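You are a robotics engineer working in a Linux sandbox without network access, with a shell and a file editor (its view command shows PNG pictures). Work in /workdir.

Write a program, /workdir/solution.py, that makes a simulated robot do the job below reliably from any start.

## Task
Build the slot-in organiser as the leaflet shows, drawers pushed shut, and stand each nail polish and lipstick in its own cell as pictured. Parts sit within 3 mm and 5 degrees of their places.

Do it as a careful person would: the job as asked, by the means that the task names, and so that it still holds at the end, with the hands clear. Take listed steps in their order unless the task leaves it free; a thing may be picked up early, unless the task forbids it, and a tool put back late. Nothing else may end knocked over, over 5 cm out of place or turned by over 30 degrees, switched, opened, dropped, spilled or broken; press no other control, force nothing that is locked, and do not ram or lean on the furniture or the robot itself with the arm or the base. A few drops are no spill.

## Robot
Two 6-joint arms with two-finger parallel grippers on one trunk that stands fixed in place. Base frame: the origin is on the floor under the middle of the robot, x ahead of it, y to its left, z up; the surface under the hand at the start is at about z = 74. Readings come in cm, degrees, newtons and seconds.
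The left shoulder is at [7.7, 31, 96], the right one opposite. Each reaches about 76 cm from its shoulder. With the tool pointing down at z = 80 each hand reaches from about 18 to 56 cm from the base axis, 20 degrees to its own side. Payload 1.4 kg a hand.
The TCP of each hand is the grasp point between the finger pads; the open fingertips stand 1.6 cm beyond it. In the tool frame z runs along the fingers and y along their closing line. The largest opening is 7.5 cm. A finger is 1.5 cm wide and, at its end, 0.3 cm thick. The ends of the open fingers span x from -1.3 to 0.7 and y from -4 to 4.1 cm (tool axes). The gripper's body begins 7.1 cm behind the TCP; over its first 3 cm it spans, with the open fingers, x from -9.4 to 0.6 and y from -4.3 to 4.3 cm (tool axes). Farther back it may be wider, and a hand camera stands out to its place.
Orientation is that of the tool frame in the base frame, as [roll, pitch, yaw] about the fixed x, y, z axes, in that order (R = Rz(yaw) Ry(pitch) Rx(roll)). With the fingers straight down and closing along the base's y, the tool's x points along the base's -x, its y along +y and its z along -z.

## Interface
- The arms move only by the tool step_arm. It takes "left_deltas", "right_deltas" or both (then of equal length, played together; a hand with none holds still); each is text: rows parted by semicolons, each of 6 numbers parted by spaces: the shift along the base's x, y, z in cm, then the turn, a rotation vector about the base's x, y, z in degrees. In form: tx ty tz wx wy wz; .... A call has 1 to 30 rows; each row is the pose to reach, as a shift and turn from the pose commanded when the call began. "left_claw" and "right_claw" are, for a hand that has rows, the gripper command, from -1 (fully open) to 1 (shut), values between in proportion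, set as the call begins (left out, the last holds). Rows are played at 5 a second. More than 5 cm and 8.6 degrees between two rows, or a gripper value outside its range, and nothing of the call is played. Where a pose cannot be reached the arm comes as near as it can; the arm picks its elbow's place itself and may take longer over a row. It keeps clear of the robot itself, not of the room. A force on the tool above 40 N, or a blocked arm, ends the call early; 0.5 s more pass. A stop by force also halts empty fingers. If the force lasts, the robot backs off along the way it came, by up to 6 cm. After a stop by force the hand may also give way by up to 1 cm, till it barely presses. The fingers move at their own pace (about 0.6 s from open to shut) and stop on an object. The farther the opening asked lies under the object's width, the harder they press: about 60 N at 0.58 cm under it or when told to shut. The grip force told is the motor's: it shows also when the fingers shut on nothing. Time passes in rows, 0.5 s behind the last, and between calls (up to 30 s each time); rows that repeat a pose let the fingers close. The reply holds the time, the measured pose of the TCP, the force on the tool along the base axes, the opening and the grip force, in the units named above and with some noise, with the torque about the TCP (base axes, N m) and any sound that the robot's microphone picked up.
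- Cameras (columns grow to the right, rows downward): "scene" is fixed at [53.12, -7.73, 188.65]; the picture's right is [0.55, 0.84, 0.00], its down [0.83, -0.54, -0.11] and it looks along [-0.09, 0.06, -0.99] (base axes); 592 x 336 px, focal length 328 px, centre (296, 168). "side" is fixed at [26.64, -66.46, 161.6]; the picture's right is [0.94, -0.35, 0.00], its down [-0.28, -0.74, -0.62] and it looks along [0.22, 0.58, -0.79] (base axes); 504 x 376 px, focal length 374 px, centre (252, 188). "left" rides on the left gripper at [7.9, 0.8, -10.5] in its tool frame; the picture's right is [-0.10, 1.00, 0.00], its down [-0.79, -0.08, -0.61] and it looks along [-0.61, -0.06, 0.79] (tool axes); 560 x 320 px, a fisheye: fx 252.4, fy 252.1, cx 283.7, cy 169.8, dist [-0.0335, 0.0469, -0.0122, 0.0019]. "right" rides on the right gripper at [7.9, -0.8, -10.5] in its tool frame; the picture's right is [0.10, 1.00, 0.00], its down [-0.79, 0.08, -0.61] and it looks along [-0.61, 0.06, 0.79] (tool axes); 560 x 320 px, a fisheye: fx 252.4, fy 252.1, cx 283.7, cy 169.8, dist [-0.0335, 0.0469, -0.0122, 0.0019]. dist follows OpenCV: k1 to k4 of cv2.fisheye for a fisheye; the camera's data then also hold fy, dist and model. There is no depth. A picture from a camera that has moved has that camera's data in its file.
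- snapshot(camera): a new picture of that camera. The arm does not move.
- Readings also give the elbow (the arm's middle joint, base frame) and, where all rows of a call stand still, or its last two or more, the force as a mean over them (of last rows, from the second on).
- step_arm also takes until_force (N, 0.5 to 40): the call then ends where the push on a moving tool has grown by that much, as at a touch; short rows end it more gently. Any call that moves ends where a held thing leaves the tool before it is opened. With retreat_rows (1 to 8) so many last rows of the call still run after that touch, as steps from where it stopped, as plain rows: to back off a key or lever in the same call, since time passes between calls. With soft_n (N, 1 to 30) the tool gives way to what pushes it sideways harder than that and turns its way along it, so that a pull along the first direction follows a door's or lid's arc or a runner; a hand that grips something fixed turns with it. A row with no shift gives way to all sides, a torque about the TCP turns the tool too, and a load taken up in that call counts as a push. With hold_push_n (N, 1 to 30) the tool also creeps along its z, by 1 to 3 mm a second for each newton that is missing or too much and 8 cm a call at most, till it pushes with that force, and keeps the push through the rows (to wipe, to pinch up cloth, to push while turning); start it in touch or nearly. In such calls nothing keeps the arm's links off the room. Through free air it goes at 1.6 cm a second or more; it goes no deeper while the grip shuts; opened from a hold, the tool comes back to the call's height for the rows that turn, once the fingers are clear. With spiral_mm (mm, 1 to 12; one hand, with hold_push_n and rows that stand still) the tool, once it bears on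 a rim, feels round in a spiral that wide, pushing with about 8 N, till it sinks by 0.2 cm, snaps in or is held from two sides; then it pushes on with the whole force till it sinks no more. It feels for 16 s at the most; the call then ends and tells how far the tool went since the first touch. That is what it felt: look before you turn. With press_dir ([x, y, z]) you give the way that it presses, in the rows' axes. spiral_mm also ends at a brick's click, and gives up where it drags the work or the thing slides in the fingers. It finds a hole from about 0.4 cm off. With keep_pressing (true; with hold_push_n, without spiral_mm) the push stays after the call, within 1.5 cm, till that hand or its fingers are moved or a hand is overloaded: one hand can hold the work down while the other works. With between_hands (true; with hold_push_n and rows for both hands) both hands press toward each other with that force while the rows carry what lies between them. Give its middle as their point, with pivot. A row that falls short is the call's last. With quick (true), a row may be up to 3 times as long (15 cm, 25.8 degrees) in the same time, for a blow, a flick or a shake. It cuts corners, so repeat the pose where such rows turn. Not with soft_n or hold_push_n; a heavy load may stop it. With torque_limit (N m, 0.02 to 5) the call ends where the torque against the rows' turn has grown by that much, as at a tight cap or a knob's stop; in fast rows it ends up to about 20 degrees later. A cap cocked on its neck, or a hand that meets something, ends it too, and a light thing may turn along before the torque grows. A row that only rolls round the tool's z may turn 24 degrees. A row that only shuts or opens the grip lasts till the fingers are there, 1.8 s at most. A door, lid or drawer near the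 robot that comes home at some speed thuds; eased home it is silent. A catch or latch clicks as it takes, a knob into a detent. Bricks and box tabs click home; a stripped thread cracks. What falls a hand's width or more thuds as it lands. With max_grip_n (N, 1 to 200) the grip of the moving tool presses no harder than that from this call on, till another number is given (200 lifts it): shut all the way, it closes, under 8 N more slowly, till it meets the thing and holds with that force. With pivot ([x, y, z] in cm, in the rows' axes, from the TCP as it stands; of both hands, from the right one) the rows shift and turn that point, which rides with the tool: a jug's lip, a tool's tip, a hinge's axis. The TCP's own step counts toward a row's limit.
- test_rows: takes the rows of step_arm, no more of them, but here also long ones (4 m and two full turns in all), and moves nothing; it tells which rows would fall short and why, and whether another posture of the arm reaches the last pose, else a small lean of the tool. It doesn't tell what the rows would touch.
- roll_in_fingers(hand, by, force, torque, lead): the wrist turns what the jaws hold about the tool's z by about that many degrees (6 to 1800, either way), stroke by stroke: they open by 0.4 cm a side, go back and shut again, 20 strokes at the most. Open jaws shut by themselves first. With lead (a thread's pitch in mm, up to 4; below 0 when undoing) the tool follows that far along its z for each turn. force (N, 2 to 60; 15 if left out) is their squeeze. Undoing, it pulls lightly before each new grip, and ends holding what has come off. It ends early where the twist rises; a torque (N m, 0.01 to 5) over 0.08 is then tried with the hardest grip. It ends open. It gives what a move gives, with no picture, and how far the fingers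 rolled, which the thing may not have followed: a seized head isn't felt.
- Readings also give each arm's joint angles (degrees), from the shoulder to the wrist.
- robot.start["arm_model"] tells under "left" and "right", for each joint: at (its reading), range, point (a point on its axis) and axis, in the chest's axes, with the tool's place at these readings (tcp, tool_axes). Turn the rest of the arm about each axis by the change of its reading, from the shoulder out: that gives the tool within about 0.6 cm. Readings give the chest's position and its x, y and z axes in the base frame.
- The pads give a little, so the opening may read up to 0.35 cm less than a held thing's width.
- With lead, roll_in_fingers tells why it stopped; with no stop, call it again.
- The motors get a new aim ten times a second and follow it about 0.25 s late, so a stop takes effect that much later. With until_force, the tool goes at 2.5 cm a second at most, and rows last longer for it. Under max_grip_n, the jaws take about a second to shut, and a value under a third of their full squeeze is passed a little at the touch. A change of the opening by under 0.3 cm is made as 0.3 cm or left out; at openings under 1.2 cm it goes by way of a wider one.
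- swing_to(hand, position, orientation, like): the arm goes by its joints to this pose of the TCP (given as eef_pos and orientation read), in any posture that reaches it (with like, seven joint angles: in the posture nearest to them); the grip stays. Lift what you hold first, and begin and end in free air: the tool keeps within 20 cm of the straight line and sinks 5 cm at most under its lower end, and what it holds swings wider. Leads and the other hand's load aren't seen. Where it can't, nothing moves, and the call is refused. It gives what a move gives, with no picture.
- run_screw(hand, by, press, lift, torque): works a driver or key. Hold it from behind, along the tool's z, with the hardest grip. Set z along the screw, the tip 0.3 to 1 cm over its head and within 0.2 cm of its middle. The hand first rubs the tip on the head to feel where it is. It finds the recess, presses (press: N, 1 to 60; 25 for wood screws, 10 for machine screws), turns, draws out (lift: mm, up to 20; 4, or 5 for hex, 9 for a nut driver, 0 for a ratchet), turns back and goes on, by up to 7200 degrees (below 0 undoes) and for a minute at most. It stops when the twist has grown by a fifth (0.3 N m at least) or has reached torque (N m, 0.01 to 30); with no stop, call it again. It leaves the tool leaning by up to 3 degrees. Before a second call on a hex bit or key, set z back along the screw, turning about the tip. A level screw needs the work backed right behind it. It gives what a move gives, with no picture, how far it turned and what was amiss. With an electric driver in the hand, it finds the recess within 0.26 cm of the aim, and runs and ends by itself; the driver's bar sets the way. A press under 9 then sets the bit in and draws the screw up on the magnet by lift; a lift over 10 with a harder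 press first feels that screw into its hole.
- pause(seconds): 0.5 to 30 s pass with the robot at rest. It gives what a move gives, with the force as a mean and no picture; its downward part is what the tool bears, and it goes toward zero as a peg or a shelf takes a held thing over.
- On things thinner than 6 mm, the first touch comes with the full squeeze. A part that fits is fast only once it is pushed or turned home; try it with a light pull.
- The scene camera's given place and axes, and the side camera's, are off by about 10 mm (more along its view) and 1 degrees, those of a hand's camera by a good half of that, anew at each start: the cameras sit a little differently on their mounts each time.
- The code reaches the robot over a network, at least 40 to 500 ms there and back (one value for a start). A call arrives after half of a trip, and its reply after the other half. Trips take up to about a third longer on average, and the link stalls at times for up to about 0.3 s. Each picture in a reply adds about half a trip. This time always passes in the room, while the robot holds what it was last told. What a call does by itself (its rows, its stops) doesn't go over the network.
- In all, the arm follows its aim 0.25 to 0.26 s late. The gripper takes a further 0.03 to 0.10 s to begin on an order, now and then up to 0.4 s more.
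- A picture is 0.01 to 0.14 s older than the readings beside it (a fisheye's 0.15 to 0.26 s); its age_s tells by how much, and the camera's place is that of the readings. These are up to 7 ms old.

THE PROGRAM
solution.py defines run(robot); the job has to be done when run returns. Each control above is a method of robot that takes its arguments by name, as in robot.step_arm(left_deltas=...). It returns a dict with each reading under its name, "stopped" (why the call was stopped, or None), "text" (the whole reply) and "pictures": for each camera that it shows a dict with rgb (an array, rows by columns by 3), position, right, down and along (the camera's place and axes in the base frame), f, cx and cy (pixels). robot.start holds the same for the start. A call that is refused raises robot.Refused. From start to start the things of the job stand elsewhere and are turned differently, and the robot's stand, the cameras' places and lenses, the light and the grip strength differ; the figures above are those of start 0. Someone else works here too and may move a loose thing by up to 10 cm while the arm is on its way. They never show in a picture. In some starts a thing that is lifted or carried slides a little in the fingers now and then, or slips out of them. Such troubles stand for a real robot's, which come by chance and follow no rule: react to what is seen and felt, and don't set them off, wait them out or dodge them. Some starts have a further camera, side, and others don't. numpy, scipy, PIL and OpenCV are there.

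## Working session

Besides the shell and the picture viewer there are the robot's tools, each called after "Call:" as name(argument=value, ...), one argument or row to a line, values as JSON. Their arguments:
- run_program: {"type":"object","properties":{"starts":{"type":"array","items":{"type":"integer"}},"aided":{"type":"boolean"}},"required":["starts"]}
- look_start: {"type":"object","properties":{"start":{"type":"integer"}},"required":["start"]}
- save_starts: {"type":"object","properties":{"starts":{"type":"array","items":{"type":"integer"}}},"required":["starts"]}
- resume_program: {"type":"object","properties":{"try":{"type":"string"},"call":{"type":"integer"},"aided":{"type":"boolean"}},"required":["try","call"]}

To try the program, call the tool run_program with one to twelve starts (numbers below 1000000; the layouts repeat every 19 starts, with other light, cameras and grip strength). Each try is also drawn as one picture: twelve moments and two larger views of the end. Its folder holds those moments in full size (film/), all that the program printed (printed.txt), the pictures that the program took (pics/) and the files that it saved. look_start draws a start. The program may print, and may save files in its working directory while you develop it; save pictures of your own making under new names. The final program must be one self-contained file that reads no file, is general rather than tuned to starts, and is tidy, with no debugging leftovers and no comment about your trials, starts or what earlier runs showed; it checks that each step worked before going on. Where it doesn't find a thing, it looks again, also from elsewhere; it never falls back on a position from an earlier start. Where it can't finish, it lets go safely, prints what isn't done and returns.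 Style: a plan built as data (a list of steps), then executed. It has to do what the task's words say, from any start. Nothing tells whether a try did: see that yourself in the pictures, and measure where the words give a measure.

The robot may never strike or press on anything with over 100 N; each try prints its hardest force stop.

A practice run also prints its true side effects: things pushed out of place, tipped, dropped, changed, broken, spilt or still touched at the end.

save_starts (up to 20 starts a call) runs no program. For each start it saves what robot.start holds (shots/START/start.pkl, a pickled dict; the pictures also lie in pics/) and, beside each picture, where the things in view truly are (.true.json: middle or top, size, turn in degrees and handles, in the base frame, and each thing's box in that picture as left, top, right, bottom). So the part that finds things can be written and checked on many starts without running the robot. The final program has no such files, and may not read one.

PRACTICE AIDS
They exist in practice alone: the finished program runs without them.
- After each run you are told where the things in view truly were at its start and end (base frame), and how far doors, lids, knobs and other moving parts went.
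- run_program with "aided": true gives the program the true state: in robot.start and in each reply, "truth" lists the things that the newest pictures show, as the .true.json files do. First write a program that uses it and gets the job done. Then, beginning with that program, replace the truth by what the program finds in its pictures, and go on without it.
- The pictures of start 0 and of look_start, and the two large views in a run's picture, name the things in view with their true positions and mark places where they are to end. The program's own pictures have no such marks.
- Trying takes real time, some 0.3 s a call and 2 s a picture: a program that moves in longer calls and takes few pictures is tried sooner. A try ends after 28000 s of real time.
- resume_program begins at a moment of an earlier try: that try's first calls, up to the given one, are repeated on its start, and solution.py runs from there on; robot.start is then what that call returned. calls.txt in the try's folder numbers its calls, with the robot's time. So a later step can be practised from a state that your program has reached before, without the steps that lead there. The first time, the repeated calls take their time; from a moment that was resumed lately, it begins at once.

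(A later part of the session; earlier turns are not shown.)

```bash
cd /workdir && cat src/10_geom* src/20_cam* src/30_shapes*
```

```text
import collections
import functools
import itertools
import math

import cv2
import numpy as np
from scipy import ndimage
from scipy.spatial import ConvexHull, cKDTree
from scipy.spatial.distance import cdist
from scipy.spatial.transform import Rotation

# ----------------------------------------------------------------------------------------------
# Poses: 4 x 4 matrices, in centimetres and degrees
# ----------------------------------------------------------------------------------------------

RAD = math.pi / 180
UP = np.array([0.0, 0.0, 1.0])


def unit(v):
    v = np.asarray(v, float)
    return v / (np.linalg.norm(v, axis=-1, keepdims=True) + 1e-12)


def ramp(value, low, high):
    return np.clip((value - low) / (high - low), 0, 1)


def rot(vector):
    """The rotation matrix of a rotation vector in degrees."""
    v = np.asarray(vector, float) * RAD
    angle = math.sqrt(v @ v)
    if angle < 1e-12:
        return np.eye(3)
    x, y, z = v / angle
    k = np.array([[0, -z, y], [z, 0, -x], [-y, x, 0]])
    return np.eye(3) + math.sin(angle) * k + (1 - math.cos(angle)) * k @ k


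def rotvec(R):
    return Rotation.from_matrix(R).as_rotvec(degrees=True)


def pose(p=(0, 0, 0), R=None):
    T = np.eye(4)
    T[:3, 3] = p
    if R is not None:
        T[:3, :3] = R
    return T


def shift(x=0.0, y=0.0, z=0.0):
    return pose((x, y, z))


def turn(x=0.0, y=0.0, z=0.0):
    return pose(R=rot((x, y, z)))


def flat(x, y, z, yaw):
    return pose((x, y, z), rot((0, 0, yaw)))


def inv(T):
    return pose(-T[:3, :3].T @ T[:3, 3], T[:3, :3].T)


def apply(T, points):
    return np.asarray(points, float) @ T[:3, :3].T + T[:3, 3]


def moved(T, balls):
    return np.c_[apply(T, balls[:, :3]), balls[:, 3]]


def about(point, vector):
    """The turn by a rotation vector about a point."""
    return pose(point, rot(vector)) @ pose(-np.asarray(point, float))


def rotated(covariance, R):
    both = np.kron(np.eye(2), R)
    return both @ covariance @ both.T


def step(six):
    return pose(six[:3], rot(six[3:]))


def offset(A, B):
    """Shift and turn that lead from A to B, in the axes of A."""
    D = inv(A) @ B
    return np.r_[D[:3, 3], rotvec(D[:3, :3])]


def blend(A, B, share):
    R = rot(share * rotvec(B[:3, :3] @ A[:3, :3].T)) @ A[:3, :3]
    return pose(A[:3, 3] + share * (B[:3, 3] - A[:3, 3]), R)


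def apart(A, B):
    """Distance and angle between two poses."""
    d = offset(A, B)
    return np.linalg.norm(d[:3]), np.linalg.norm(d[3:])


def yaw_of(T):
    return math.degrees(math.atan2(T[1, 0], T[0, 0]))


def tilt_of(T):
    return math.degrees(math.acos(min(1.0, max(-1.0, T[2, 2]))))


def levelled(T, like, point):
    """The pose near T that differs from another only by a level shift and a turn about the vertical; a point, given
    in their axes, lies straight over or under where it does at T."""
    spot = apply(like, point)
    return pose((apply(T, point) - spot) * (1, 1, 0)) @ about(spot, yaw_of(T @ inv(like)) * UP) @ like


def wrap(angle):
    return (angle + 180.0) % 360.0 - 180.0


def skew(v):
    return np.array([[0, -v[2], v[1]], [v[2], 0, -v[0]], [-v[1], v[0], 0]])


def adjoint(T):
    """Carries a small step (cm, degrees) in the axes of T over to the outer axes."""
    A = np.zeros((6, 6))
    A[:3, :3] = A[3:, 3:] = T[:3, :3]
    A[:3, 3:] = skew(T[:3, 3]) @ T[:3, :3] * RAD
    return A


# ----------------------------------------------------------------------------------------------
# Pictures
# ----------------------------------------------------------------------------------------------


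class Picture:
    """One picture with its lens and the camera's place as the robot gives it."""

    def __init__(self, data):
        axes = np.column_stack([data["right"], data["down"], data["along"]])
        self.T = pose(data["position"], Rotation.from_matrix(axes).as_matrix())
        self.f = np.array([data["f"], data.get("fy", data["f"])], float)
        self.centre = np.array([data["cx"], data["cy"]], float) - 0.5
        self.fisheye = data.get("model") == "fisheye"
        self.dist = np.array(data["dist"], float) if data.get("dist") is not None else None
        self.rgb = np.asarray(data["rgb"])[:, :, :3].astype(np.float32)
        self.size = np.array(self.rgb.shape[1::-1])

    def balance(self, tint):
        """Takes out a colour cast, and keeps glare white."""
        self.rgb = np.minimum(self.rgb / tint, 250 / tint.max())

    def _bent(self, angle):
        a, k = angle * angle, self.dist
        return angle * (1 + a * (k[0] + a * (k[1] + a * (k[2] + a * k[3]))))

    def project(self, P):
        """Pixels of points given in the camera's axes."""
        if self.fisheye:
            r = np.hypot(P[..., 0], P[..., 1]) + 1e-9
            scale = self._bent(np.minimum(np.arctan2(r, P[..., 2]), 1.6)) / r
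        else:
            scale = 1 / np.maximum(P[..., 2], 1e-3)
        return P[..., :2] * scale[..., None] * self.f + self.centre

    def rays(self, pixels):
        """Unit directions of pixels, in the camera's axes."""
        m = (np.asarray(pixels, float) - self.centre) / self.f
        if not self.fisheye:
            return unit(np.concatenate([m, np.ones(m.shape[:-1] + (1,))], -1))
        r = np.linalg.norm(m, axis=-1, keepdims=True) + 1e-9
        angles = np.linspace(0, 1.6, 400)
        angle = np.interp(r, self._bent(angles), angles)
        return np.concatenate([m / r * np.sin(angle), np.cos(angle)], -1)

    def inside(self, pixels, border=3):
        ok = ((pixels > border) & (pixels < self.size - 1 - border)).all(-1)
        if self.fisheye:
            ok &= np.linalg.norm(pixels - self.centre, axis=-1) < 0.485 * self.size[0] - border
        return ok

    def colours(self, pixels, image=None):
        """The picture's values at pixels of any array shape."""
        image = self.rgb if image is None else image
        spots = np.asarray(pixels, np.float32).reshape(-1, 2)
        count = len(spots)
        spots = np.pad(spots, ((0, 1024 - count % 1024), (0, 0))).reshape(-1, 1024, 2)
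        values = cv2.remap(image, spots, None, cv2.INTER_LINEAR, borderMode=cv2.BORDER_REPLICATE)
        return values.reshape((-1,) + image.shape[2:])[:count].reshape(np.shape(pixels)[:-1] + image.shape[2:])


# ----------------------------------------------------------------------------------------------
# Shapes of the parts. Each part's origin is the middle of its underside; x runs along it.
# ----------------------------------------------------------------------------------------------


# Kinds of edge: against whatever lies behind, round a face that is brighter than what adjoins it, round a black cap.
OUTER, BRIGHT, CAP = range(3)


def box(x0, x1, y0, y1, z0, z1):
    return np.array([[min(x0, x1), min(y0, y1), min(z0, z1)], [max(x0, x1), max(y0, y1), max(z0, z1)]], float)


def slab(length, width, z0, z1, x=0.0, y=0.0):
    return box(x - length / 2, x + length / 2, y - width / 2, y + width / 2, z0, z1)


def corners(b):
    return np.array(list(itertools.product(*b.T)))


class Solid:
    """Boxes with boxes cut out of them; knows its outer edges as short pieces, and what it hides."""

    def __init__(self, material, boxes, cuts=(), rounded=0.0, plain=(), spacing=0.25):
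        self.material = material
        self.skin = np.vstack([corners(b) for b in boxes])
        every = np.array(list(boxes) + list(cuts))
        grid = [np.unique(every[:, :, a].round(4)) for a in range(3)]
        middles = np.stack(np.meshgrid(*[(g[1:] + g[:-1]) / 2 for g in grid], indexing="ij"), -1)
        full = np.zeros(middles.shape[:3], bool)
        for index, b in enumerate(every):
            full[((middles > b[0]) & (middles < b[1])).all(-1)] = index < len(boxes)
        self.boxes = np.array(list(self._merged(grid, full)) + list(plain))
        self.hull = np.array([self.boxes[:, 0].min(0), self.boxes[:, 1].max(0)])
        pieces = np.concatenate(list(self._edges(grid, np.pad(full, 1), spacing)))
        for b in boxes if rounded else ():
            off = np.abs(np.abs(pieces[:, :2] - b[:, :2].mean(0)) - (b[1, :2] - b[0, :2]) / 2)
            level = (pieces[:, 2] > b[0, 2] - 1e-3) & (pieces[:, 2] < b[1, 2] + 1e-3)
            pieces = pieces[~((off < rounded).all(1) & level)]
        if material == "dark":
            pieces = pieces[(np.abs(pieces[:, :2]) > self.hull[1, :2] - 0.01).any(1)]
        self.pieces = pieces

    @staticmethod
    def _merged(grid, full):
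        left = full.copy()
        while left.any():
            low = np.argwhere(left)[0]
            high = low + 1
            for a in range(3):
                while high[a] < full.shape[a]:
                    wider = high + (np.arange(3) == a)
                    if not full[tuple(map(slice, low, wider))].all():
                        break
                    high = wider
            left[tuple(map(slice, low, high))] = False
            yield [[grid[a][low[a]] for a in range(3)], [grid[a][high[a]] for a in range(3)]]

    @staticmethod
    def _edges(grid, full, spacing):
        axes = np.eye(3)
        for a, b, c in ((0, 1, 2), (1, 2, 0), (2, 0, 1)):
            cells = full.transpose(a, b, c)
            for j, k, db, dc in itertools.product(range(len(grid[b])), range(len(grid[c])), (0, 1), (0, 1)):
                round_line = cells[1:-1, j:j + 2, k:k + 2]
                runs, _ = ndimage.label((round_line.sum((1, 2)) == 1) & round_line[:, db, dc])
                for (run,) in ndimage.find_objects(runs):
                    start, end = grid[a][run.start], grid[a][run.stop]
                    count = max(1, round((end - start - 0.2) / spacing))
                    along = start + 0.1 + (np.arange(count) + 0.5) / count * (end - start - 0.2)
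                    points = along[:, None] * axes[a] + grid[b][j] * axes[b] + grid[c][k] * axes[c]
                    rest = np.r_[axes[a], (1 - 2 * db) * axes[b], (1 - 2 * dc) * axes[c]]
                    yield np.c_[points, np.tile(rest, (count, 1))]

    def outline(self, eye):
        """Edge pieces facing the eye: points, directions, outward directions, ways into the brighter face, kinds."""
        p, t, n1, n2 = np.split(self.pieces, 4, axis=1)
        sight = unit(eye - p)
        c1, c2 = (n1 * sight).sum(1), (n2 * sight).sum(1)
        first = np.where((c1 > 0) & (c2 > 0), n1[:, 2] + 0.1 * c1 > n2[:, 2] + 0.1 * c2, c1 > c2)
        inward = -np.where(first[:, None], n2, n1)
        crease = (c1 > 0) & (c2 > 0)
        keep = (np.maximum(c1, c2) > 0) & ~(crease & (np.abs(t[:, 2]) > 0.5) & (np.minimum(c1, c2) < 0.15))
        keep &= ~crease | (self.material != "dark")
        bright = crease | (self.material in ("white", "rose")) & (np.where(first, n1[:, 2], n2[:, 2]) > 0.5)
        return p[keep], t[keep], (n1 + n2)[keep], inward[keep], np.where(bright, BRIGHT, OUTER)[keep]

    def hides(self, eye, points):
        """Which points lie behind the part as seen from the eye (all in the part's axes)."""
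        way = points - eye
        way = 1 / np.where(np.abs(way) < 1e-9, 1e-9, way)
        hidden = self._hit(self.hull[None], eye, way)
        if hidden.any():
            hidden[hidden] = self._hit(self.boxes, eye, way[hidden])
        return hidden

    @staticmethod
    def _hit(boxes, eye, reciprocal):
        a = (boxes[None, :, 0] - eye) * reciprocal[:, None]
        b = (boxes[None, :, 1] - eye) * reciprocal[:, None]
        enter, leave = np.minimum(a, b).max(-1), np.maximum(a, b).min(-1)
        return ((enter < leave) & (enter < 1) & (leave > 0)).any(1)


class Round:
    """A stack of upright cylinders, each given as (radius, z from, z to, whether it has the part's colour), on a
    foot of its own radius."""

    def __init__(self, material, foot, *drums):
        self.material, self.foot, self.drums = material, foot, drums
        self.boxes = np.array([slab(2 * r, 2 * r, z0, z1) for r, z0, z1, _ in drums])
        self.hull = np.array([self.boxes[:, 0].min(0), self.boxes[:, 1].max(0)])
        radius, z0, z1, _ = drums[0]
        self.skin = np.array([(radius * math.cos(a), radius * math.sin(a), z)
                              for a in np.arange(12) * math.pi / 6 for z in (z0, z1)])

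    def outline(self, eye):
        """As for a solid: the two flanks of each cylinder, the rim of its top and the near rim of the foot.
        The near rim of a black cap does not show."""
        pieces, bearing, far = [], math.atan2(eye[1], eye[0]), math.hypot(eye[0], eye[1])
        for radius, z0, z1, coloured in self.drums:
            seen = math.acos(min(1.0, radius / max(far, 1e-6)))
            for angle in (bearing - seen, bearing + seen) if seen else ():
                out = np.array([math.cos(angle), math.sin(angle), 0])
                pieces += [np.r_[radius * out + z * UP, UP, out, -out, not coloured]
                           for z in np.arange(z0 + 0.15, z1 - 0.1, 0.2)]
            for angle in np.arange(0, 2 * math.pi, 0.2 / radius):
                out = np.array([math.cos(angle), math.sin(angle), 0])
                near = bool(abs(wrap((angle - bearing) / RAD)) * RAD < seen)
                top, foot = (radius * out + z1 * UP, out + UP), (self.foot * out + 0.05 * UP, out - UP)
                for point, way in [top] * (coloured or not near) + [foot] * (coloured and near):
                    pieces.append(np.r_[point, np.cross(UP, out), way, -out, not coloured])
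        pieces = np.array(pieces).reshape(-1, 13)
        return (*np.split(pieces[:, :12], 4, axis=1), np.where(pieces[:, 12], CAP, OUTER))

    def hides(self, eye, points):
        """As for a solid; the rounded foot hides nothing."""
        way, hidden = points - eye, np.zeros(len(points), bool)
        a, b = (way[:, :2] ** 2).sum(1) + 1e-12, way[:, :2] @ eye[:2]
        rise = np.where(np.abs(way[:, 2]) < 1e-9, 1e-9, way[:, 2])
        for radius, z0, z1, _ in self.drums:
            z0 = max(z0, 1.0)
            root = np.sqrt(np.maximum(b * b - a * (eye[:2] @ eye[:2] - radius**2), 0))
            low, high = (z0 - eye[2]) / rise, (z1 - eye[2]) / rise
            enter = np.maximum((-b - root) / a, np.minimum(low, high))
            leave = np.minimum((-b + root) / a, np.maximum(low, high))
            hidden |= (enter < leave) & (enter < 1) & (leave > 0)
        return hidden


BASE_TOP, GROOVE_FLOOR, GROOVE_X, GROOVE_Y, SIDE_Y, SLOT = 1.6, 0.8, 8.9, 3.7, 0.1, 0.65
DECK_FLOOR, DECK_TOP, CELL_X, NOTCH = 1.0, 3.4, 4.4, 0.46


def grooves(z0, z1):
    return [slab(20.26, SLOT, z0, z1, y=GROOVE_Y)] + [slab(SLOT, 9.86, z0, z1, s * GROOVE_X, SIDE_Y) for s in (-1, 1)]


BASE = Solid("wood", [slab(21.4, 11.6, 0, BASE_TOP)], grooves(GROOVE_FLOOR, BASE_TOP), 0.5,
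             plain=[box(-0.2, 0.2, -4.6, 3.2, BASE_TOP, 2.0)])
DECK = Solid("wood", [slab(21.4, 11.6, 0, DECK_FLOOR), slab(18.8, 9.4, DECK_FLOOR, DECK_TOP)],
             [slab(17.2, 7.8, DECK_FLOOR, DECK_TOP), slab(17.8, NOTCH, DECK_FLOOR, DECK_TOP)]
             + [slab(NOTCH, 8.4, DECK_FLOOR, DECK_TOP, i * CELL_X) for i in (-1, 0, 1)], 0.5)
BUILT = Solid("wood", [slab(21.4, 11.6, 0, BASE_TOP), slab(21.4, 11.6, 6.2, 7.2), slab(18.8, 9.4, 7.2, 9.6)],
              [slab(17.2, 7.8, 7.2, 9.6)], 0.5)
BACK = Solid("white", [slab(20.2, 0.6, 0, 6)], [slab(SLOT, 0.6, 3, 6, s * GROOVE_X) for s in (-1, 1)])
SIDE = Solid("white", [slab(9.8, 0.6, 0, 6)], [slab(SLOT, 0.6, 0, 3, GROOVE_Y - SIDE_Y)])
LONG = Solid("white", [slab(17.7, 0.4, 0, 3)], [slab(NOTCH, 0.4, 1.5, 3, i * CELL_X) for i in (-1, 0, 1)])
SHORT = Solid("white", [slab(8.3, 0.4, 0, 3)], [slab(NOTCH, 0.4, 0, 1.5)])
DRAWER = Solid("rose", [box(-4.1, 4.1, -3.32, 4.9, 0, 4.4)], [box(-3.8, 3.8, -3.02, 4.6, 0.3, 4.4)], 0.15,
               plain=[box(-0.7, 0.7, -4.9, -3.32, 1.5, 2.9)])
POLISH, LIPSTICK = [1.22, (1.53, 0, 3.45, True), (0.71, 4.5, 7.85, False)], [1.02, (1.09, 0, 7.4, True)]
BAND = 2.5

# The rack is a tray with a rail for each flat part: the part's shape and its place along and across the tray.
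TRAY_FLOOR, RAIL = 0.5, 0.8
RAILS = {"back panel": (BACK, 0, 12.25), "left side": (SIDE, -6.3, 7.85), "right side": (SIDE, 6.3, 7.85),
         "long divider": (LONG, 0, 3.45), "left divider": (SHORT, -6, -0.75), "right divider": (SHORT, 6, -0.75),
         "middle divider": (SHORT, 0, -4.95)}


def tray(rails=()):
    ribs = [slab(1.2 * shape.hull[1, 0], 0.3, TRAY_FLOOR, TRAY_FLOOR + RAIL, x, y + side * (shape.hull[1, 1] + 0.25))
            for shape, x, y in rails for side in (-1, 1)]
    return Solid("dark", [slab(26, 32, 0, 1)], [slab(25.2, 31.2, TRAY_FLOOR, 1)], 1.5, ribs, 0.5)


TRAY, RACK = tray(), tray(RAILS.values())

# The cells as the leaflet shows them from above, knobs at the bottom: the back row and the front row, from the left.
POLISHES = [colour + " polish" for colour in ("teal", "yellow", "blue", "green")]
LIPSTICKS = [colour + " lipstick" for colour in ("red", "pink", "purple", "orange")]
DRAWERS = ["first drawer", "second drawer"]
SHAPES = {"rack": RACK, "tray": TRAY, "deck": DECK, "base": BASE, **{name: DRAWER for name in DRAWERS},
          **{name: rail[0] for name, rail in RAILS.items()},
          **{name: Round(name.split()[0], *POLISH) for name in POLISHES},
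          **{name: Round(name.split()[0], *LIPSTICK) for name in LIPSTICKS}}

# Where each part belongs: the part that carries it, and its pose on that part.
DECK_GROOVE, CELL_Y, CELLS = 0.6, 2.05, (-6.55, -2.2, 2.2, 6.55)
PLACES = {"back panel": ("base", flat(0, GROOVE_Y, GROOVE_FLOOR, 0)),
          "left side": ("base", flat(-GROOVE_X, SIDE_Y, GROOVE_FLOOR, 90)),
          "right side": ("base", flat(GROOVE_X, SIDE_Y, GROOVE_FLOOR, 90)),
          "deck": ("base", shift(z=GROOVE_FLOOR + 6 - DECK_GROOVE)),
          "first drawer": ("base", shift(-4.39, -1.5, BASE_TOP)),
          "second drawer": ("base", shift(4.39, -1.5, BASE_TOP)),
          "long divider": ("deck", shift(z=DECK_FLOOR)),
          "left divider": ("deck", flat(-CELL_X, 0, DECK_FLOOR, 90)),
          "right divider": ("deck", flat(CELL_X, 0, DECK_FLOOR, 90)),
          "middle divider": ("deck", flat(0, 0, DECK_FLOOR, 90)),
          **{name: ("deck", shift(x, CELL_Y, DECK_FLOOR)) for name, x in zip(POLISHES, CELLS)},
          **{name: ("deck", shift(x, -CELL_Y, DECK_FLOOR)) for name, x in zip(LIPSTICKS, CELLS)}}
```

```bash
cd /workdir && cat src/35_gripper* src/40_fit* src/50_arm*
```

```text
class Convex:
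    """A convex lump that hides what lies behind it."""

    def __init__(self, points, margin=0.0):
        self.points = np.array(points)
        planes = np.unique(ConvexHull(points).equations.round(5), axis=0)
        self.normals, self.limits = planes[:, :3], margin - planes[:, 3]

    def hides(self, eye, points):
        slope, room = (points - eye) @ self.normals.T, self.limits - self.normals @ eye
        share = room / np.where(np.abs(slope) < 1e-9, 1e-9, slope)
        enter = np.where(slope < 0, share, -np.inf).max(1)
        leave = np.where(slope >= 0, share, np.inf).min(1)
        return (enter < leave) & (enter < 1) & (leave > 0)


# A finger in the tool's axes, y measured from its inner face: (x from, x to, thickness, z) from the tip back,
# and the line that its outline takes for the hand's own camera.
FINGER = [(-0.7, 0.62, 0.28, 1.55), (-2.95, 0.66, 0.75, -1.23), (-6.3, 0.68, 2.5, -5.3), (-7.8, 0.68, 2.6, -7.1)]
FINGER_OUTLINE = [(-4.71, 0.18, -3.4), (-0.84, 0, 1.34), (0.57, 0, 1.54), (0.63, 0.27, 1.53), (0.66, 0.75, -1.23),
                  (0.68, 2.1, -4.5)]
TIP, OPEN = 1.55, 7.5


class Fingers:
    """The outline of both fingers at one opening."""

    def __init__(self, opening):
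        pieces = []
        for side in (-1, 1):
            line = (np.array(FINGER_OUTLINE) + (0, opening / 2, 0)) * (1, side, 1)
            for a, b, way in zip(line, line[1:], (1, 1, 0, -1, -1)):
                shares = np.linspace(0.1, 0.9, int(np.linalg.norm(b - a) / 0.15)) if way else (0.4, 0.6)
                inward = (0, way * side, 0) if way else -UP
                pieces += [np.r_[a + share * (b - a), unit(b - a), inward] for share in shares]
        self.points, self.runs, self.inward = np.split(np.array(pieces), 3, axis=1)
        self.material = "dark"

    def outline(self, eye):
        return self.points, self.runs, -self.inward, self.inward, np.full(len(self.points), OUTER)


class Gripper:
    """A gripper at one opening, as far as it hides things."""

    def __init__(self, opening, margin=0.12):
        self.lumps = []
        for side in (-1, 1):
            rings = [[(x, side * (opening / 2 + y), z) for x in (x0, x1) for y in (0, thick)]
                     for x0, x1, thick, z in FINGER]
            self.lumps += [Convex(rings[0] + rings[1], margin), Convex(sum(rings[1:], []), margin)]
        self.lumps.append(Convex(corners(box(-9.4, 0.7, -4.6, 4.6, -16, -6.0)), margin))

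    def hides(self, eye, points):
        return np.any([lump.hides(eye, points) for lump in self.lumps], 0)
# ----------------------------------------------------------------------------------------------
# Fitting shapes to the edges in pictures
# ----------------------------------------------------------------------------------------------


# Hue, its leeway and the least saturation of each paint.
PAINTS = {"red": (359, 7, 0.52), "orange": (21, 7, 0.56), "yellow": (51, 9, 0.5), "green": (106, 18, 0.33),
          "teal": (177, 14, 0.36), "blue": (226, 8, 0.4), "purple": (285, 18, 0.27), "pink": (343, 7, 0.3)}


def likeness(material, rgb, faint=False):
    """How much each colour looks like the material, from 0 to 1; it may be allowed to look faint, as it does in
    glare and in shade."""
    r, g, b = rgb[..., 0], rgb[..., 1], rgb[..., 2]
    top, low = rgb.max(-1) + 1, rgb.min(-1) + 1
    if material == "wood":
        return ramp((r - b) / top, 0.17, 0.3) * ramp((g - b) / (np.abs(r - b) + 1), 0.25, 0.38) * ramp(r + 40 * faint, 40, 70)
    if material == "white":
        return ramp(low / top + 0.08 * faint, 0.66, 0.8) * ramp(top + 40 * faint, 65, 105) * ramp(r / (g + 1), 0.93, 0.97)
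    if material == "rose":
        return ramp((r - g) / top, 0.06, 0.14) * ramp((g - b) / (np.abs(r - b) + 1), 0.45, 0.3) * ramp(r, 60, 90)
    if material == "table":
        green = ramp((g - r) / top, 0.02, 0.05) * ramp(np.abs(g - b) / top, 0.09, 0.05)
        return green * ramp(low / top, 0.7, 0.8) * ramp(top, 65, 85) * ramp(top, 225, 200)
    if material == "dark":
        return ramp(top, 125, 85) * ramp(top - low, 45, 25)
    hue, leeway, saturation = PAINTS[material]
    off = np.abs(wrap(np.degrees(np.arctan2(math.sqrt(3) * (g - b), 2 * r - g - b)) - hue))
    if faint:
        return ramp(1 - low / top, 0.1, 0.2) * ramp(off, 3 * leeway, 2 * leeway)
    return ramp(1 - low / top, saturation - 0.14, saturation) * ramp(off, 1.8 * leeway, leeway) * ramp(top, 25, 45)


# The colour mix that is higher on a part than beside it.
CONTRAST = {"wood": (1, 0.15, -1), "rose": (1, -0.6, 0), "dark": (-0.4, -0.4, -0.4)}


class Node:
    """A pose that a fit may change."""

    def __init__(self, T):
        self.T = np.array(T, float)


class Body:
    """A shape or a picture that rides on a node."""

    def __init__(self, what, node, at=None, shaded=False):
        self.what, self.node, self.at, self.shaded = what, node, np.eye(4) if at is None else at, shaded

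    @property
    def T(self):
        return self.node.T @ self.at


class Edges:
    """The visible edge pieces of one body in one view, and how well the picture fits beside each."""

    FINE = 0.5

    def __init__(self, view, body, screens):
        self.view, self.body, self.slop = view, body, 0.7 * isinstance(body.what, Round)
        picture, to_camera = view.what, inv(view.T) @ body.T
        p, t, out, inward, kind = body.what.outline(inv(to_camera)[:3, 3])
        P = apply(to_camera, p)
        pixels = picture.project(P)
        keep = picture.inside(pixels, 5) & (P[:, 2] > 1)
        world = apply(body.T, p + 0.02 * out)
        for screen in screens:
            if keep.any():
                back = inv(screen.T)
                keep[keep] = ~screen.what.hides(apply(back, view.T[:3, 3]), apply(back, world[keep]))
        p, t, inward, kind, P, pixels = (a[keep] for a in (p, t, inward, kind, P, pixels))
        slope = np.stack([(picture.project(P + d) - pixels) / 1e-3 for d in 1e-3 * np.eye(3)], -1)
        run = np.einsum("nij,nj->ni", slope, t @ to_camera[:3, :3].T)
        normal = unit(run[:, ::-1] * (1, -1))
        normal *= np.where(np.einsum("ni,nij,nj->n", normal, slope, inward @ to_camera[:3, :3].T) > 0, -1, 1)[:, None]
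        weight = np.minimum(1, np.linalg.norm(run, axis=1) / 16) * self._clear(p, t, pixels, normal)
        keep = np.diff(np.floor(np.cumsum(np.minimum(1, 2 * weight))), prepend=0) > 0
        self.p, self.kind, self.pixels, self.normal = p[keep], kind[keep, None], pixels[keep], normal[keep]
        self.weight = np.maximum(weight[keep], 0.5)
        self.slope = np.einsum("ni,nij->nj", self.normal, slope[keep])

    @staticmethod
    def _clear(p, t, pixels, normal):
        """Low for pieces that another edge runs close beside."""
        clear = np.ones(len(p))
        if len(p) > 1:
            i, j = cKDTree(pixels).query_pairs(5.0, output_type="ndarray").T
            gap = np.abs(((pixels[j] - pixels[i]) * normal[i]).sum(1))
            other = np.linalg.norm(np.cross(p[j] - p[i], t[i]), axis=1) > 0.15
            beside = other & (np.abs((normal[i] * normal[j]).sum(1)) > 0.9)
            for k in (i, j):
                np.minimum.at(clear, k[beside], 0.15 + 0.85 * ramp(gap[beside], 2.0, 3.5))
        return clear

    def search(self, radius):
        """Scores every place along each piece's normal."""
        picture, material = self.view.what, self.body.what.material
        self.places = np.arange(-radius - 3, radius + 3.01, self.FINE)
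        line = self.pixels[:, None] + self.places[:, None] * self.normal[:, None]
        side = 1.3 * self.normal[:, None, ::-1] * (1, -1)
        colours = sum(picture.colours(line + k * side) for k in (-1, 0, 1)) / 3
        change = ndimage.gaussian_filter1d(colours, 0.6 / self.FINE, axis=1, order=1, mode="nearest") / self.FINE
        self.strength = np.linalg.norm(change, axis=-1) / math.sqrt(3)
        own = likeness(material, colours, faint=self.body.shaded)
        if material in PAINTS:
            own = np.maximum(own, 0.5 * likeness(material, colours, faint=True))
            own = np.where(self.kind == CAP, likeness("dark", colours), own)
        glossy = (self.kind == CAP) | (self.kind == BRIGHT) & (material == "rose")
        if glossy.any():
            own = np.maximum(own, glossy * likeness("white", colours))
        beyond = np.roll(own, -round(2.5 / self.FINE), axis=1) * (material == "dark")
        own = np.roll(own, round(2 / self.FINE), axis=1) * (1 - beyond)
        outer = 0.2 - (change @ CONTRAST[material]) / (self.strength + 1) if material in CONTRAST else 1
        falls = np.where(self.kind == BRIGHT, -change.mean(-1) / (self.strength + 1), outer)
        if self.body.shaded:
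            falls = np.where((self.kind == BRIGHT) & (material == "wood"), falls, outer)
        gate = (0.1 + 0.9 * own) * (0.05 + 0.95 * ramp(falls, 0.0, 0.3)) * picture.inside(line)
        crest = self.strength / (ndimage.maximum_filter1d(self.strength, round(3 / self.FINE) + 1, axis=1) + 1e-6)
        self.score = gate * crest**4 * self.strength**2 / (self.strength**2 + (8 if self.body.shaded else 20))

    def nearest(self, width):
        """For each piece the best edge near it: its distance in pixels and its score."""
        s = self.strength
        peak = (s[:, 1:-1] >= s[:, :-2]) & (s[:, 1:-1] > s[:, 2:])
        nearness = 1 / (1 + (self.places[1:-1] / (width + self.slop)) ** 2)
        k = np.argmax(peak * self.score[:, 1:-1] * nearness, axis=1) + 1
        rows = np.arange(len(k))
        a, b, c = s[rows, k - 1], s[rows, k], s[rows, k + 1]
        between = np.clip(0.5 * (a - c) / np.minimum(a - 2 * b + c, -1e-6), -1, 1)
        return self.places[k] + between * self.FINE, self.score[rows, k] * peak[rows, k - 1]

    def jacobian(self, slots):
        """How far each piece moves along its normal for steps of the free nodes."""
        J = np.zeros((len(self.p), 6 * len(slots)))
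        world, pull = apply(self.body.T, self.p), self.slope @ self.view.T[:3, :3].T
        for node, sign in ((self.body.node, 1), (self.view.node, -1)):
            if node in slots:
                local, along = apply(inv(node.T), world), pull @ node.T[:3, :3]
                J[:, slots[node]] += sign * np.c_[along, np.cross(local, along) * RAD]
        return J


class Fit:
    """Finds the poses of free nodes from the edges of bodies in views and from ties between nodes."""

    def __init__(self):
        self.slots, self.ties, self.sights, self.edges = {}, [], [], []
        self.random = np.random.default_rng(0)

    def tie(self, node, to, at, spread, pivot=None):
        """Frees a node: it lies near `at` on the node `to` (None for the room). The spread is six deviations or
        a covariance, in the node's axes moved by `pivot`."""
        self.slots.setdefault(node, slice(6 * len(self.slots), 6 * len(self.slots) + 6))
        root = np.diag(spread) if np.ndim(spread) == 1 else np.linalg.cholesky(spread)
        self.ties.append((node, to, at, np.linalg.inv(root), np.eye(4) if pivot is None else pivot))

    def see(self, view, bodies, screens=()):
        hiding = [b for b in list(bodies) + list(screens) if hasattr(b.what, "hides")]
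        self.sights += [(view, body, hiding) for body in bodies]

    def _prior(self):
        A, r = np.zeros((6 * len(self.ties), 6 * len(self.slots))), np.zeros(6 * len(self.ties))
        for index, (node, to, at, stiffness, pivot) in enumerate(self.ties):
            rows, home = slice(6 * index, 6 * index + 6), (at if to is None else to.T @ at) @ pivot
            r[rows] = -stiffness @ offset(home, node.T @ pivot)
            A[rows, self.slots[node]] = stiffness @ adjoint(inv(pivot))
            if to in self.slots:
                A[rows, self.slots[to]] -= stiffness @ adjoint(inv(home) @ to.T)
        return A.T @ A, A.T @ r

    def _move(self, x):
        for node, slot in self.slots.items():
            node.T = node.T @ step(x[slot])

    def _look(self, radius):
        self.edges = [e for e in (Edges(*sight) for sight in self.sights) if len(e.p)]
        for e in self.edges:
            e.search(radius)
        return bool(self.edges)

    def sweep(self, radius=24, tries=1200):
        """Tries many poses within the ties and moves to the one that lays most pieces on edges."""
        if not self._look(radius):
            return self
        H, g = self._prior()
        J = np.vstack([e.jacobian(self.slots) for e in self.edges])
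        score = np.vstack([e.score * e.weight[:, None] for e in self.edges])
        some = np.linspace(0, len(J) - 1, min(len(J), 220)).astype(int)
        J, score = J[some], score[some] * 100 / len(some)
        root, home = np.linalg.cholesky(np.linalg.inv(H)), np.linalg.solve(H, g)
        reach, axes = np.linalg.svd(J @ root, full_matrices=False)[1:]
        root = root @ axes[reach > 0.3 * math.sqrt(len(J))].T
        if not root.shape[1]:
            return self
        moves, rest = J @ root / Edges.FINE, J @ home / Edges.FINE + (score.shape[1] - 1) / 2
        rows = np.arange(len(J))
        crowd = self.random.normal(size=(2 * tries, root.shape[1]))
        crowd[0] = np.linalg.lstsq(J @ root, -J @ home, rcond=None)[0]
        shape = np.linalg.cholesky(np.linalg.inv(moves.T @ moves * Edges.FINE**2 / len(J) + np.eye(root.shape[1]) * 4))
        for blur in (4.0, 3.0, 2.2, 1.6, 1.2, 0.9, 0.7):
            bell = np.exp(-0.5 * (np.arange(-24, 25) * Edges.FINE / blur) ** 2)
            wide = ndimage.grey_dilation(np.log(score + 1e-3), structure=np.log(bell + 1e-9)[None], mode="nearest")
            wide = np.exp(wide)
            wide[:, [0, -1]] = 0
            at = np.clip(np.rint(crowd @ moves.T + rest).astype(int), 0, wide.shape[1] - 1)
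            merit = wide[rows, at].sum(1) - 0.4 * (crowd**2).sum(1)
            best = crowd[np.argsort(-merit)[:tries // 30]]
            jitter = self.random.normal(size=(tries, root.shape[1])) @ shape.T
            crowd = np.vstack([best, np.repeat(best, 30, 0) + jitter * blur * self.random.uniform(0.1, 0.7, (tries, 1))])
        self._move(home + root @ best[0])
        return self

    def refine(self, widths=(2.0, 1.2, 0.8, 0.6)):
        """Draws the pieces onto the edges next to them."""
        for width in widths:
            H, g = self._prior()
            self.covariance = np.linalg.inv(H)
            if not self._look(max(3, round(2.5 * width))):
                break
            J = np.vstack([e.jacobian(self.slots) for e in self.edges])
            d, score = np.hstack([e.nearest(width) for e in self.edges])
            weight, x = score * np.concatenate([e.weight for e in self.edges]), np.zeros(len(g))
            reach = width + np.concatenate([np.full(len(e.p), e.slop) for e in self.edges])
            for _ in range(6):
                w = weight / (1 + ((d - J @ x) / reach) ** 2) ** 2
                self.covariance = np.linalg.inv(H + J.T @ (J * w[:, None]))
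                x = self.covariance @ (g + J.T @ (w * d))
            self._move(x)
        return self

    def support(self, body=None, view=None):
        """The share of a body's visible pieces that lie on an edge, and their number."""
        hits = count = 0.0
        for e in self.edges:
            if body in (None, e.body) and view in (None, e.view):
                d, score = e.nearest(0.8)
                hits += (e.weight * ramp(score, 0.1, 0.4) * ramp(np.abs(d) - e.slop, 1.4, 0.7)).sum()
                count += e.weight.sum()
        return hits / max(count, 1e-6), count

    def doubt(self, node):
        """The covariance that is left in a node's pose, in its own axes."""
        return self.covariance[self.slots[node], self.slots[node]]




# ----------------------------------------------------------------------------------------------
# The arms
# ----------------------------------------------------------------------------------------------

DOWN = turn(y=180)
LIMITS = np.array([[-148, 173], [-88, 118], [22, 175], [-88, 88], [2, 178], [-118, 118]], float)
UPPER_ARM, FOREARM, ELBOW_SET = 26.4, math.hypot(24.5, 6), math.degrees(math.atan2(6, 24.5))
WRIST = np.array([-4.4, 0, -16.63])
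STIFFNESS = np.array([80, 80, 80, 10, 10, 10]) * RAD  # N m for a degree that a joint trails its command
FRICTION = np.array([0.12, 0.33, 0.12, 0.18, 0.2, 0.22])  # degrees that a joint trails as it moves
REST = np.array([-40.0, -15.0, 105.0, 80.0, 90.0, 0.0])


@functools.lru_cache
def hand_balls(opening):
    """Balls (x, y, z, radius) that fill the fingers, the gripper and its camera, in the tool's axes."""
    x0, x1, thick, z = np.array(FINGER)[::-1].T
    balls = []
    for at in (1.4, 0.9, 0.4, -0.3, -1.1, -2.1, -3.3, -4.7, -6.2):
        radius, low, high = np.interp(at, z, thick) / 2, np.interp(at, z, x0), np.interp(at, z, x1)
        across = np.linspace(low + radius, high - radius, max(3, round((high - low) / (2.2 * radius + 0.3))))
        balls += [(x, side * (opening / 2 + radius), at, radius) for x in across for side in (-1, 1)]
    balls += [(x, y, -8.6, 1.7) for x in (-7.9, -5.6, -3.2, -0.9) for y in (-3.2, -1.1, 1.1, 3.2)]
    balls += [(-4.4, y, -12, 3.6) for y in (-1.5, 1.5)] + [(2, 0, -12.5, 2.4), (5, 0, -13, 2.4), (8.5, 0, -11.5, 2.9)]
    return np.array(balls + [(*WRIST, 4.6)])


BULK = np.array([(x, y, -8.6, 1.7) for x in (-7.9, -0.9) for y in (-3.2, 3.2)] + [(8.5, 0, -11.5, 2.9), (-4.4, 0, -12, 4.6)])


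def trunk_gaps(points, radii):
    """The distance from balls to the plate that the arms stand on."""
    ahead, above = points[..., 0] - 16.0, points[..., 2] - 88.5
    return np.hypot(np.maximum(ahead, 0), np.maximum(above, 0)) + np.minimum(np.maximum(ahead, above), 0) - radii


class Arm:
    """One arm: its kinematics, its readings, and how far the hand truly lies from them."""

    def __init__(self, name, start):
        self.name, self.side = name, 1 if name == "right" else -1
        self.foot, self.wall = np.array([6.0, -30.0 * self.side, 96.0]), -100.0 * self.side
        self.take(start)
        self.aim, self.sent = self.read.copy(), self.read.copy()
        self.joints, self.drag = self.solve(self.read)[0], np.zeros(6)
        self.push, self.spot, self.trim = np.zeros(3), np.zeros(3), np.zeros(3)
        self.lens = Picture(start["pictures"][name])
        self.given_mount = inv(self.read) @ self.lens.T
        self.mount = self.given_mount.copy()
        self.looks, self.errors = np.zeros((0, 4, 4)), np.zeros((0, 6))
        self.doubt = np.diag([0.5, 0.5, 0.5, 2.2, 2.2, 2.2]) ** 2
        self.seen_at = self.read.copy()
        self.holds, self.adrift = None, False

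    def take(self, reply):
        """Takes over the readings of a reply."""
        angles = reply[self.name + "_orientation"]
        self.read = pose(reply[self.name + "_eef_pos"], Rotation.from_euler("xyz", angles, degrees=True).as_matrix())
        self.opening = reply[self.name + "_grip_width"]
        self.squeeze = reply[self.name + "_gripper_force"]
        self.force = np.array(reply[self.name + "_wrist_force"], float)

    def solve(self, T):
        """Joint angles for one pose or many, and the slack to the limits of reach (about cm; below 0 if beyond)."""
        R = T[..., :3, :3]
        W = T[..., :3, 3] + R @ WRIST - self.foot
        phi = np.arctan2(W[..., 1], W[..., 0])
        c, s = np.cos(phi), np.sin(phi)
        out, across = c[..., None] * R[..., 0, :] + s[..., None] * R[..., 1, :], c[..., None] * R[..., 1, :]
        across = across - s[..., None] * R[..., 0, :]
        pitch = np.arctan2(-out[..., 2], -R[..., 2, 2])
        swing, roll = np.arcsin(np.clip(across[..., 2], -1, 1)), np.arctan2(-across[..., 0], across[..., 1])
        r, z = np.hypot(W[..., 0], W[..., 1]) - 2 + 7.4 * np.sin(pitch), W[..., 2] + 7.4 * np.cos(pitch)
        a, b, far = UPPER_ARM, FOREARM, np.hypot(r, z)
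        span = np.minimum(far, a + b - 0.15)
        shoulder = np.arctan2(r, z) - np.arccos(np.clip((a * a + span * span - b * b) / (2 * a * span), -1, 1))
        elbow = np.arccos(np.clip((span * span - a * a - b * b) / (2 * a * b), -1, 1)) + ELBOW_SET * RAD
        q = np.stack([self.side * phi, shoulder, elbow, pitch - shoulder - elbow + math.pi,
                      math.pi / 2 - self.side * swing, -self.side * roll], -1) / RAD
        room = np.minimum(q - LIMITS[:, 0] + (0, 0, 90, 0, 0, 0), LIMITS[:, 1] - q).min(-1)
        return q, np.minimum(a + b - far, room / 5)

    def slack(self, T):
        """How far one pose or many are from the limits of reach, from the trunk and from the wall."""
        bulk = BULK[:, :3] @ np.swapaxes(T[..., :3, :3], -1, -2) + T[..., None, :3, 3]
        gaps = np.minimum(trunk_gaps(bulk, BULK[:, 3]) + 0.5, self.wall_gaps(bulk, BULK[:, 3]) - 1)
        return np.minimum(self.solve(T)[1], gaps.min(-1))

    def wall_gaps(self, points, radii):
        """The distance from balls to the wall at this arm's end of the table; the links need more room there."""
        return self.side * (points[..., 1] - self.wall) - radii - np.where(radii > 4, 5.5, 1)

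    def links(self, q):
        """The tool's pose for joint angles, and the places of shoulder, elbow, forearm's end and wrist."""
        plane, pitch = rot((0, 0, self.side * q[0])), q[1] + q[2] + q[3] - 180
        parts = [(0, (2, 0, 0)), (q[1], (0, 0, UPPER_ARM)), (q[1] + q[2] - 90, (24.5, 0, 6)), (pitch, (0, 0, -7.4))]
        points = self.foot + np.cumsum([plane @ rot((0, angle, 0)) @ part for angle, part in parts], 0)
        R = plane @ rot((0, pitch, 0)) @ rot((self.side * (90 - q[4]), 0, 0)) @ rot((0, 0, -self.side * q[5]))
        R = R @ DOWN[:3, :3]
        return pose(points[3] - R @ WRIST, R), points

    def jacobian(self, q):
        """The shift (cm) and turn (degrees) of the tool for a degree of each joint, in the room's axes."""
        T, points = self.links(q)
        plane = rot((0, 0, self.side * q[0]))
        swing = plane @ rot((0, q[1] + q[2] + q[3] - 180, 0))[:, 0]
        axes = np.array([self.side * UP, *[plane[:, 1]] * 3, -self.side * swing, self.side * T[:3, 2]])
        levers = T[:3, 3] - np.array([self.foot, *points, points[3]])
        return np.vstack([np.cross(axes, levers).T * RAD, axes.T])

    def command(self, read, push, spot):
        """The pose to ask for so that the soft joints get to a reading against their friction, bear what the hand
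        holds and push with a force (room axes) at a spot (tool axes)."""
        q = np.clip(self.solve(read)[0], *LIMITS.T)
        self.drag, self.joints = np.clip(self.drag + (q - self.joints) / 0.15, -1, 1), q
        forces = [(push, spot)]
        if self.holds:
            forces.append((self.holds.weight * UP, apply(self.holds.at, self.holds.middle)))
        J = self.jacobian(q)
        torque = sum(force @ J[:3] / RAD + np.cross(read[:3, :3] @ at, force) @ J[3:] for force, at in forces) / 100
        trimmed = self.solve(pose(self.trim) @ read)[0]
        return self.links(np.clip(trimmed + FRICTION * self.drag + torque / STIFFNESS, *LIMITS.T))[0]

    def balls(self, T, opening):
        """Balls round the hand and the links of the arm, in the room."""
        shoulder, elbow, end, _ = self.links(self.solve(T)[0])[1]
        links = np.vstack([np.linspace(shoulder, elbow, 5)[2:], np.linspace(elbow, end, 6)[1:]])
        return np.vstack([moved(T, hand_balls(round(opening, 1))), np.c_[links, np.full(len(links), 4.6)]])

    def laden(self, T):
        """Balls round the arm as it is now and what it holds, at another pose."""
        load = [moved(T @ self.holds.at, self.holds.balls)] if self.holds else []
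        return np.vstack([self.balls(T, self.opening)] + load)

    def plane(self, T):
        """The turn of the plane that the arm works in at a pose."""
        W = apply(T, WRIST) - self.foot
        return rot((0, 0, math.atan2(W[1], W[0]) / RAD))

    def error(self, read):
        """The error to expect at one reading or amid many, in the axes of the arm's plane: near the last look the
        one seen there, else a mean in which recent looks from like poses count most."""
        if not len(self.looks):
            return np.zeros(6)
        unlike = (((self.looks - read.reshape(-1, 4, 4).mean(0))[:, :3] / (1.4, 1.4, 1.4, 15)) ** 2).sum((1, 2))
        weights = 1 / (0.3 + unlike + np.arange(len(unlike))[::-1] / 60) ** 2
        return self.errors[-1] + ramp(unlike[-1], 0.3, 1.5) * (weights @ self.errors / weights.sum() - self.errors[-1])

    def true(self, read):
        """The true pose for a reading."""
        plane, error = self.plane(read), self.error(read)
        return pose(read[:3, 3] + plane @ error[:3], rot(plane @ error[3:]) @ read[:3, :3])

    def reading(self, true):
        """The readings at which the hand has one true pose or many."""
        read = np.array(true)
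        for _ in range(3 if read.ndim == 2 else 1):
            W, error = read[..., :3, 3] + read[..., :3, :3] @ WRIST - self.foot, self.error(read)
            phi = np.arctan2(W[..., 1], W[..., 0])
            c, s, zero = np.cos(phi), np.sin(phi), 0 * phi
            plane = np.stack([c, -s, zero, s, c, zero, zero, zero, zero + 1], -1).reshape(np.shape(phi) + (3, 3))
            read[..., :3, 3] = true[..., :3, 3] - plane @ error[:3]
            read[..., :3, :3] = plane @ rot(-error[3:]) @ np.swapaxes(plane, -1, -2) @ true[..., :3, :3]
        return read

    @property
    def T(self):
        return self.true(self.read)

    def spread(self, wider=1.0):
        """The covariance of the true pose, in the tool's axes; it grows with the way since the last look."""
        far, angle = np.array(apart(self.seen_at, self.read)) + 8 * (wider - 1)
        shifted, turned = min(0.5, 0.06 + 0.015 * far + 0.005 * angle), min(1.6, 0.2 + 0.025 * far + 0.012 * angle)
        grown = self.doubt + np.diag([shifted] * 3 + [turned] * 3) ** 2 * wider**2
        return rotated(grown, self.read[:3, :3].T @ self.plane(self.read))

    def learn(self, true, covariance):
        """Takes over a true pose that was seen."""
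        back = self.plane(self.read).T
        error = np.r_[back @ (true[:3, 3] - self.read[:3, 3]), back @ rotvec(true[:3, :3] @ self.read[:3, :3].T)]
        self.looks, self.errors = np.vstack([self.looks, self.read[None]]), np.vstack([self.errors, error])
        self.doubt, self.seen_at = rotated(covariance, back @ self.read[:3, :3]), self.read.copy()

    def outward(self, T, lean):
        """A pose leant about its TCP so that the fingers point away from the arm's foot."""
        way = unit((T[:3, 3] - self.foot) * (1, 1, 0))
        return about(T[:3, 3], lean * np.cross(way, UP)) @ T

    def within_reach(self, T):
        """A true pose, leant outward as little as it takes to reach it."""
        leant = np.array([self.outward(T, lean) for lean in range(0, 42, 2)])
        return leant[np.argmax(np.minimum(self.slack(self.reading(leant)), 1.2))]


def paced(start, poses, pace, turning):
    """One pose for each row along a list of poses: at most `pace` cm and `turning` degrees from row to row."""
    poses = [start] + list(poses)
    costs = [max(far / pace, angle / turning, 1e-6) for far, angle in map(apart, poses, poses[1:])]
    marks = np.r_[0, np.cumsum(costs)]
    count = max(1, math.ceil(marks[-1] - 1e-3))
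    if count > 3:
        speeds = np.r_[0.3, 0.7, np.ones(count - 2), 0.7, 0.3]
    else:
        speeds = np.ones(count)
    rows = []
    for mark in np.cumsum(speeds) / speeds.sum() * marks[-1]:
        k = min(np.searchsorted(marks, mark), len(costs))
        rows.append(blend(poses[k - 1], poses[k], min(1.0, (mark - marks[k - 1]) / costs[k - 1])))
    return rows
```

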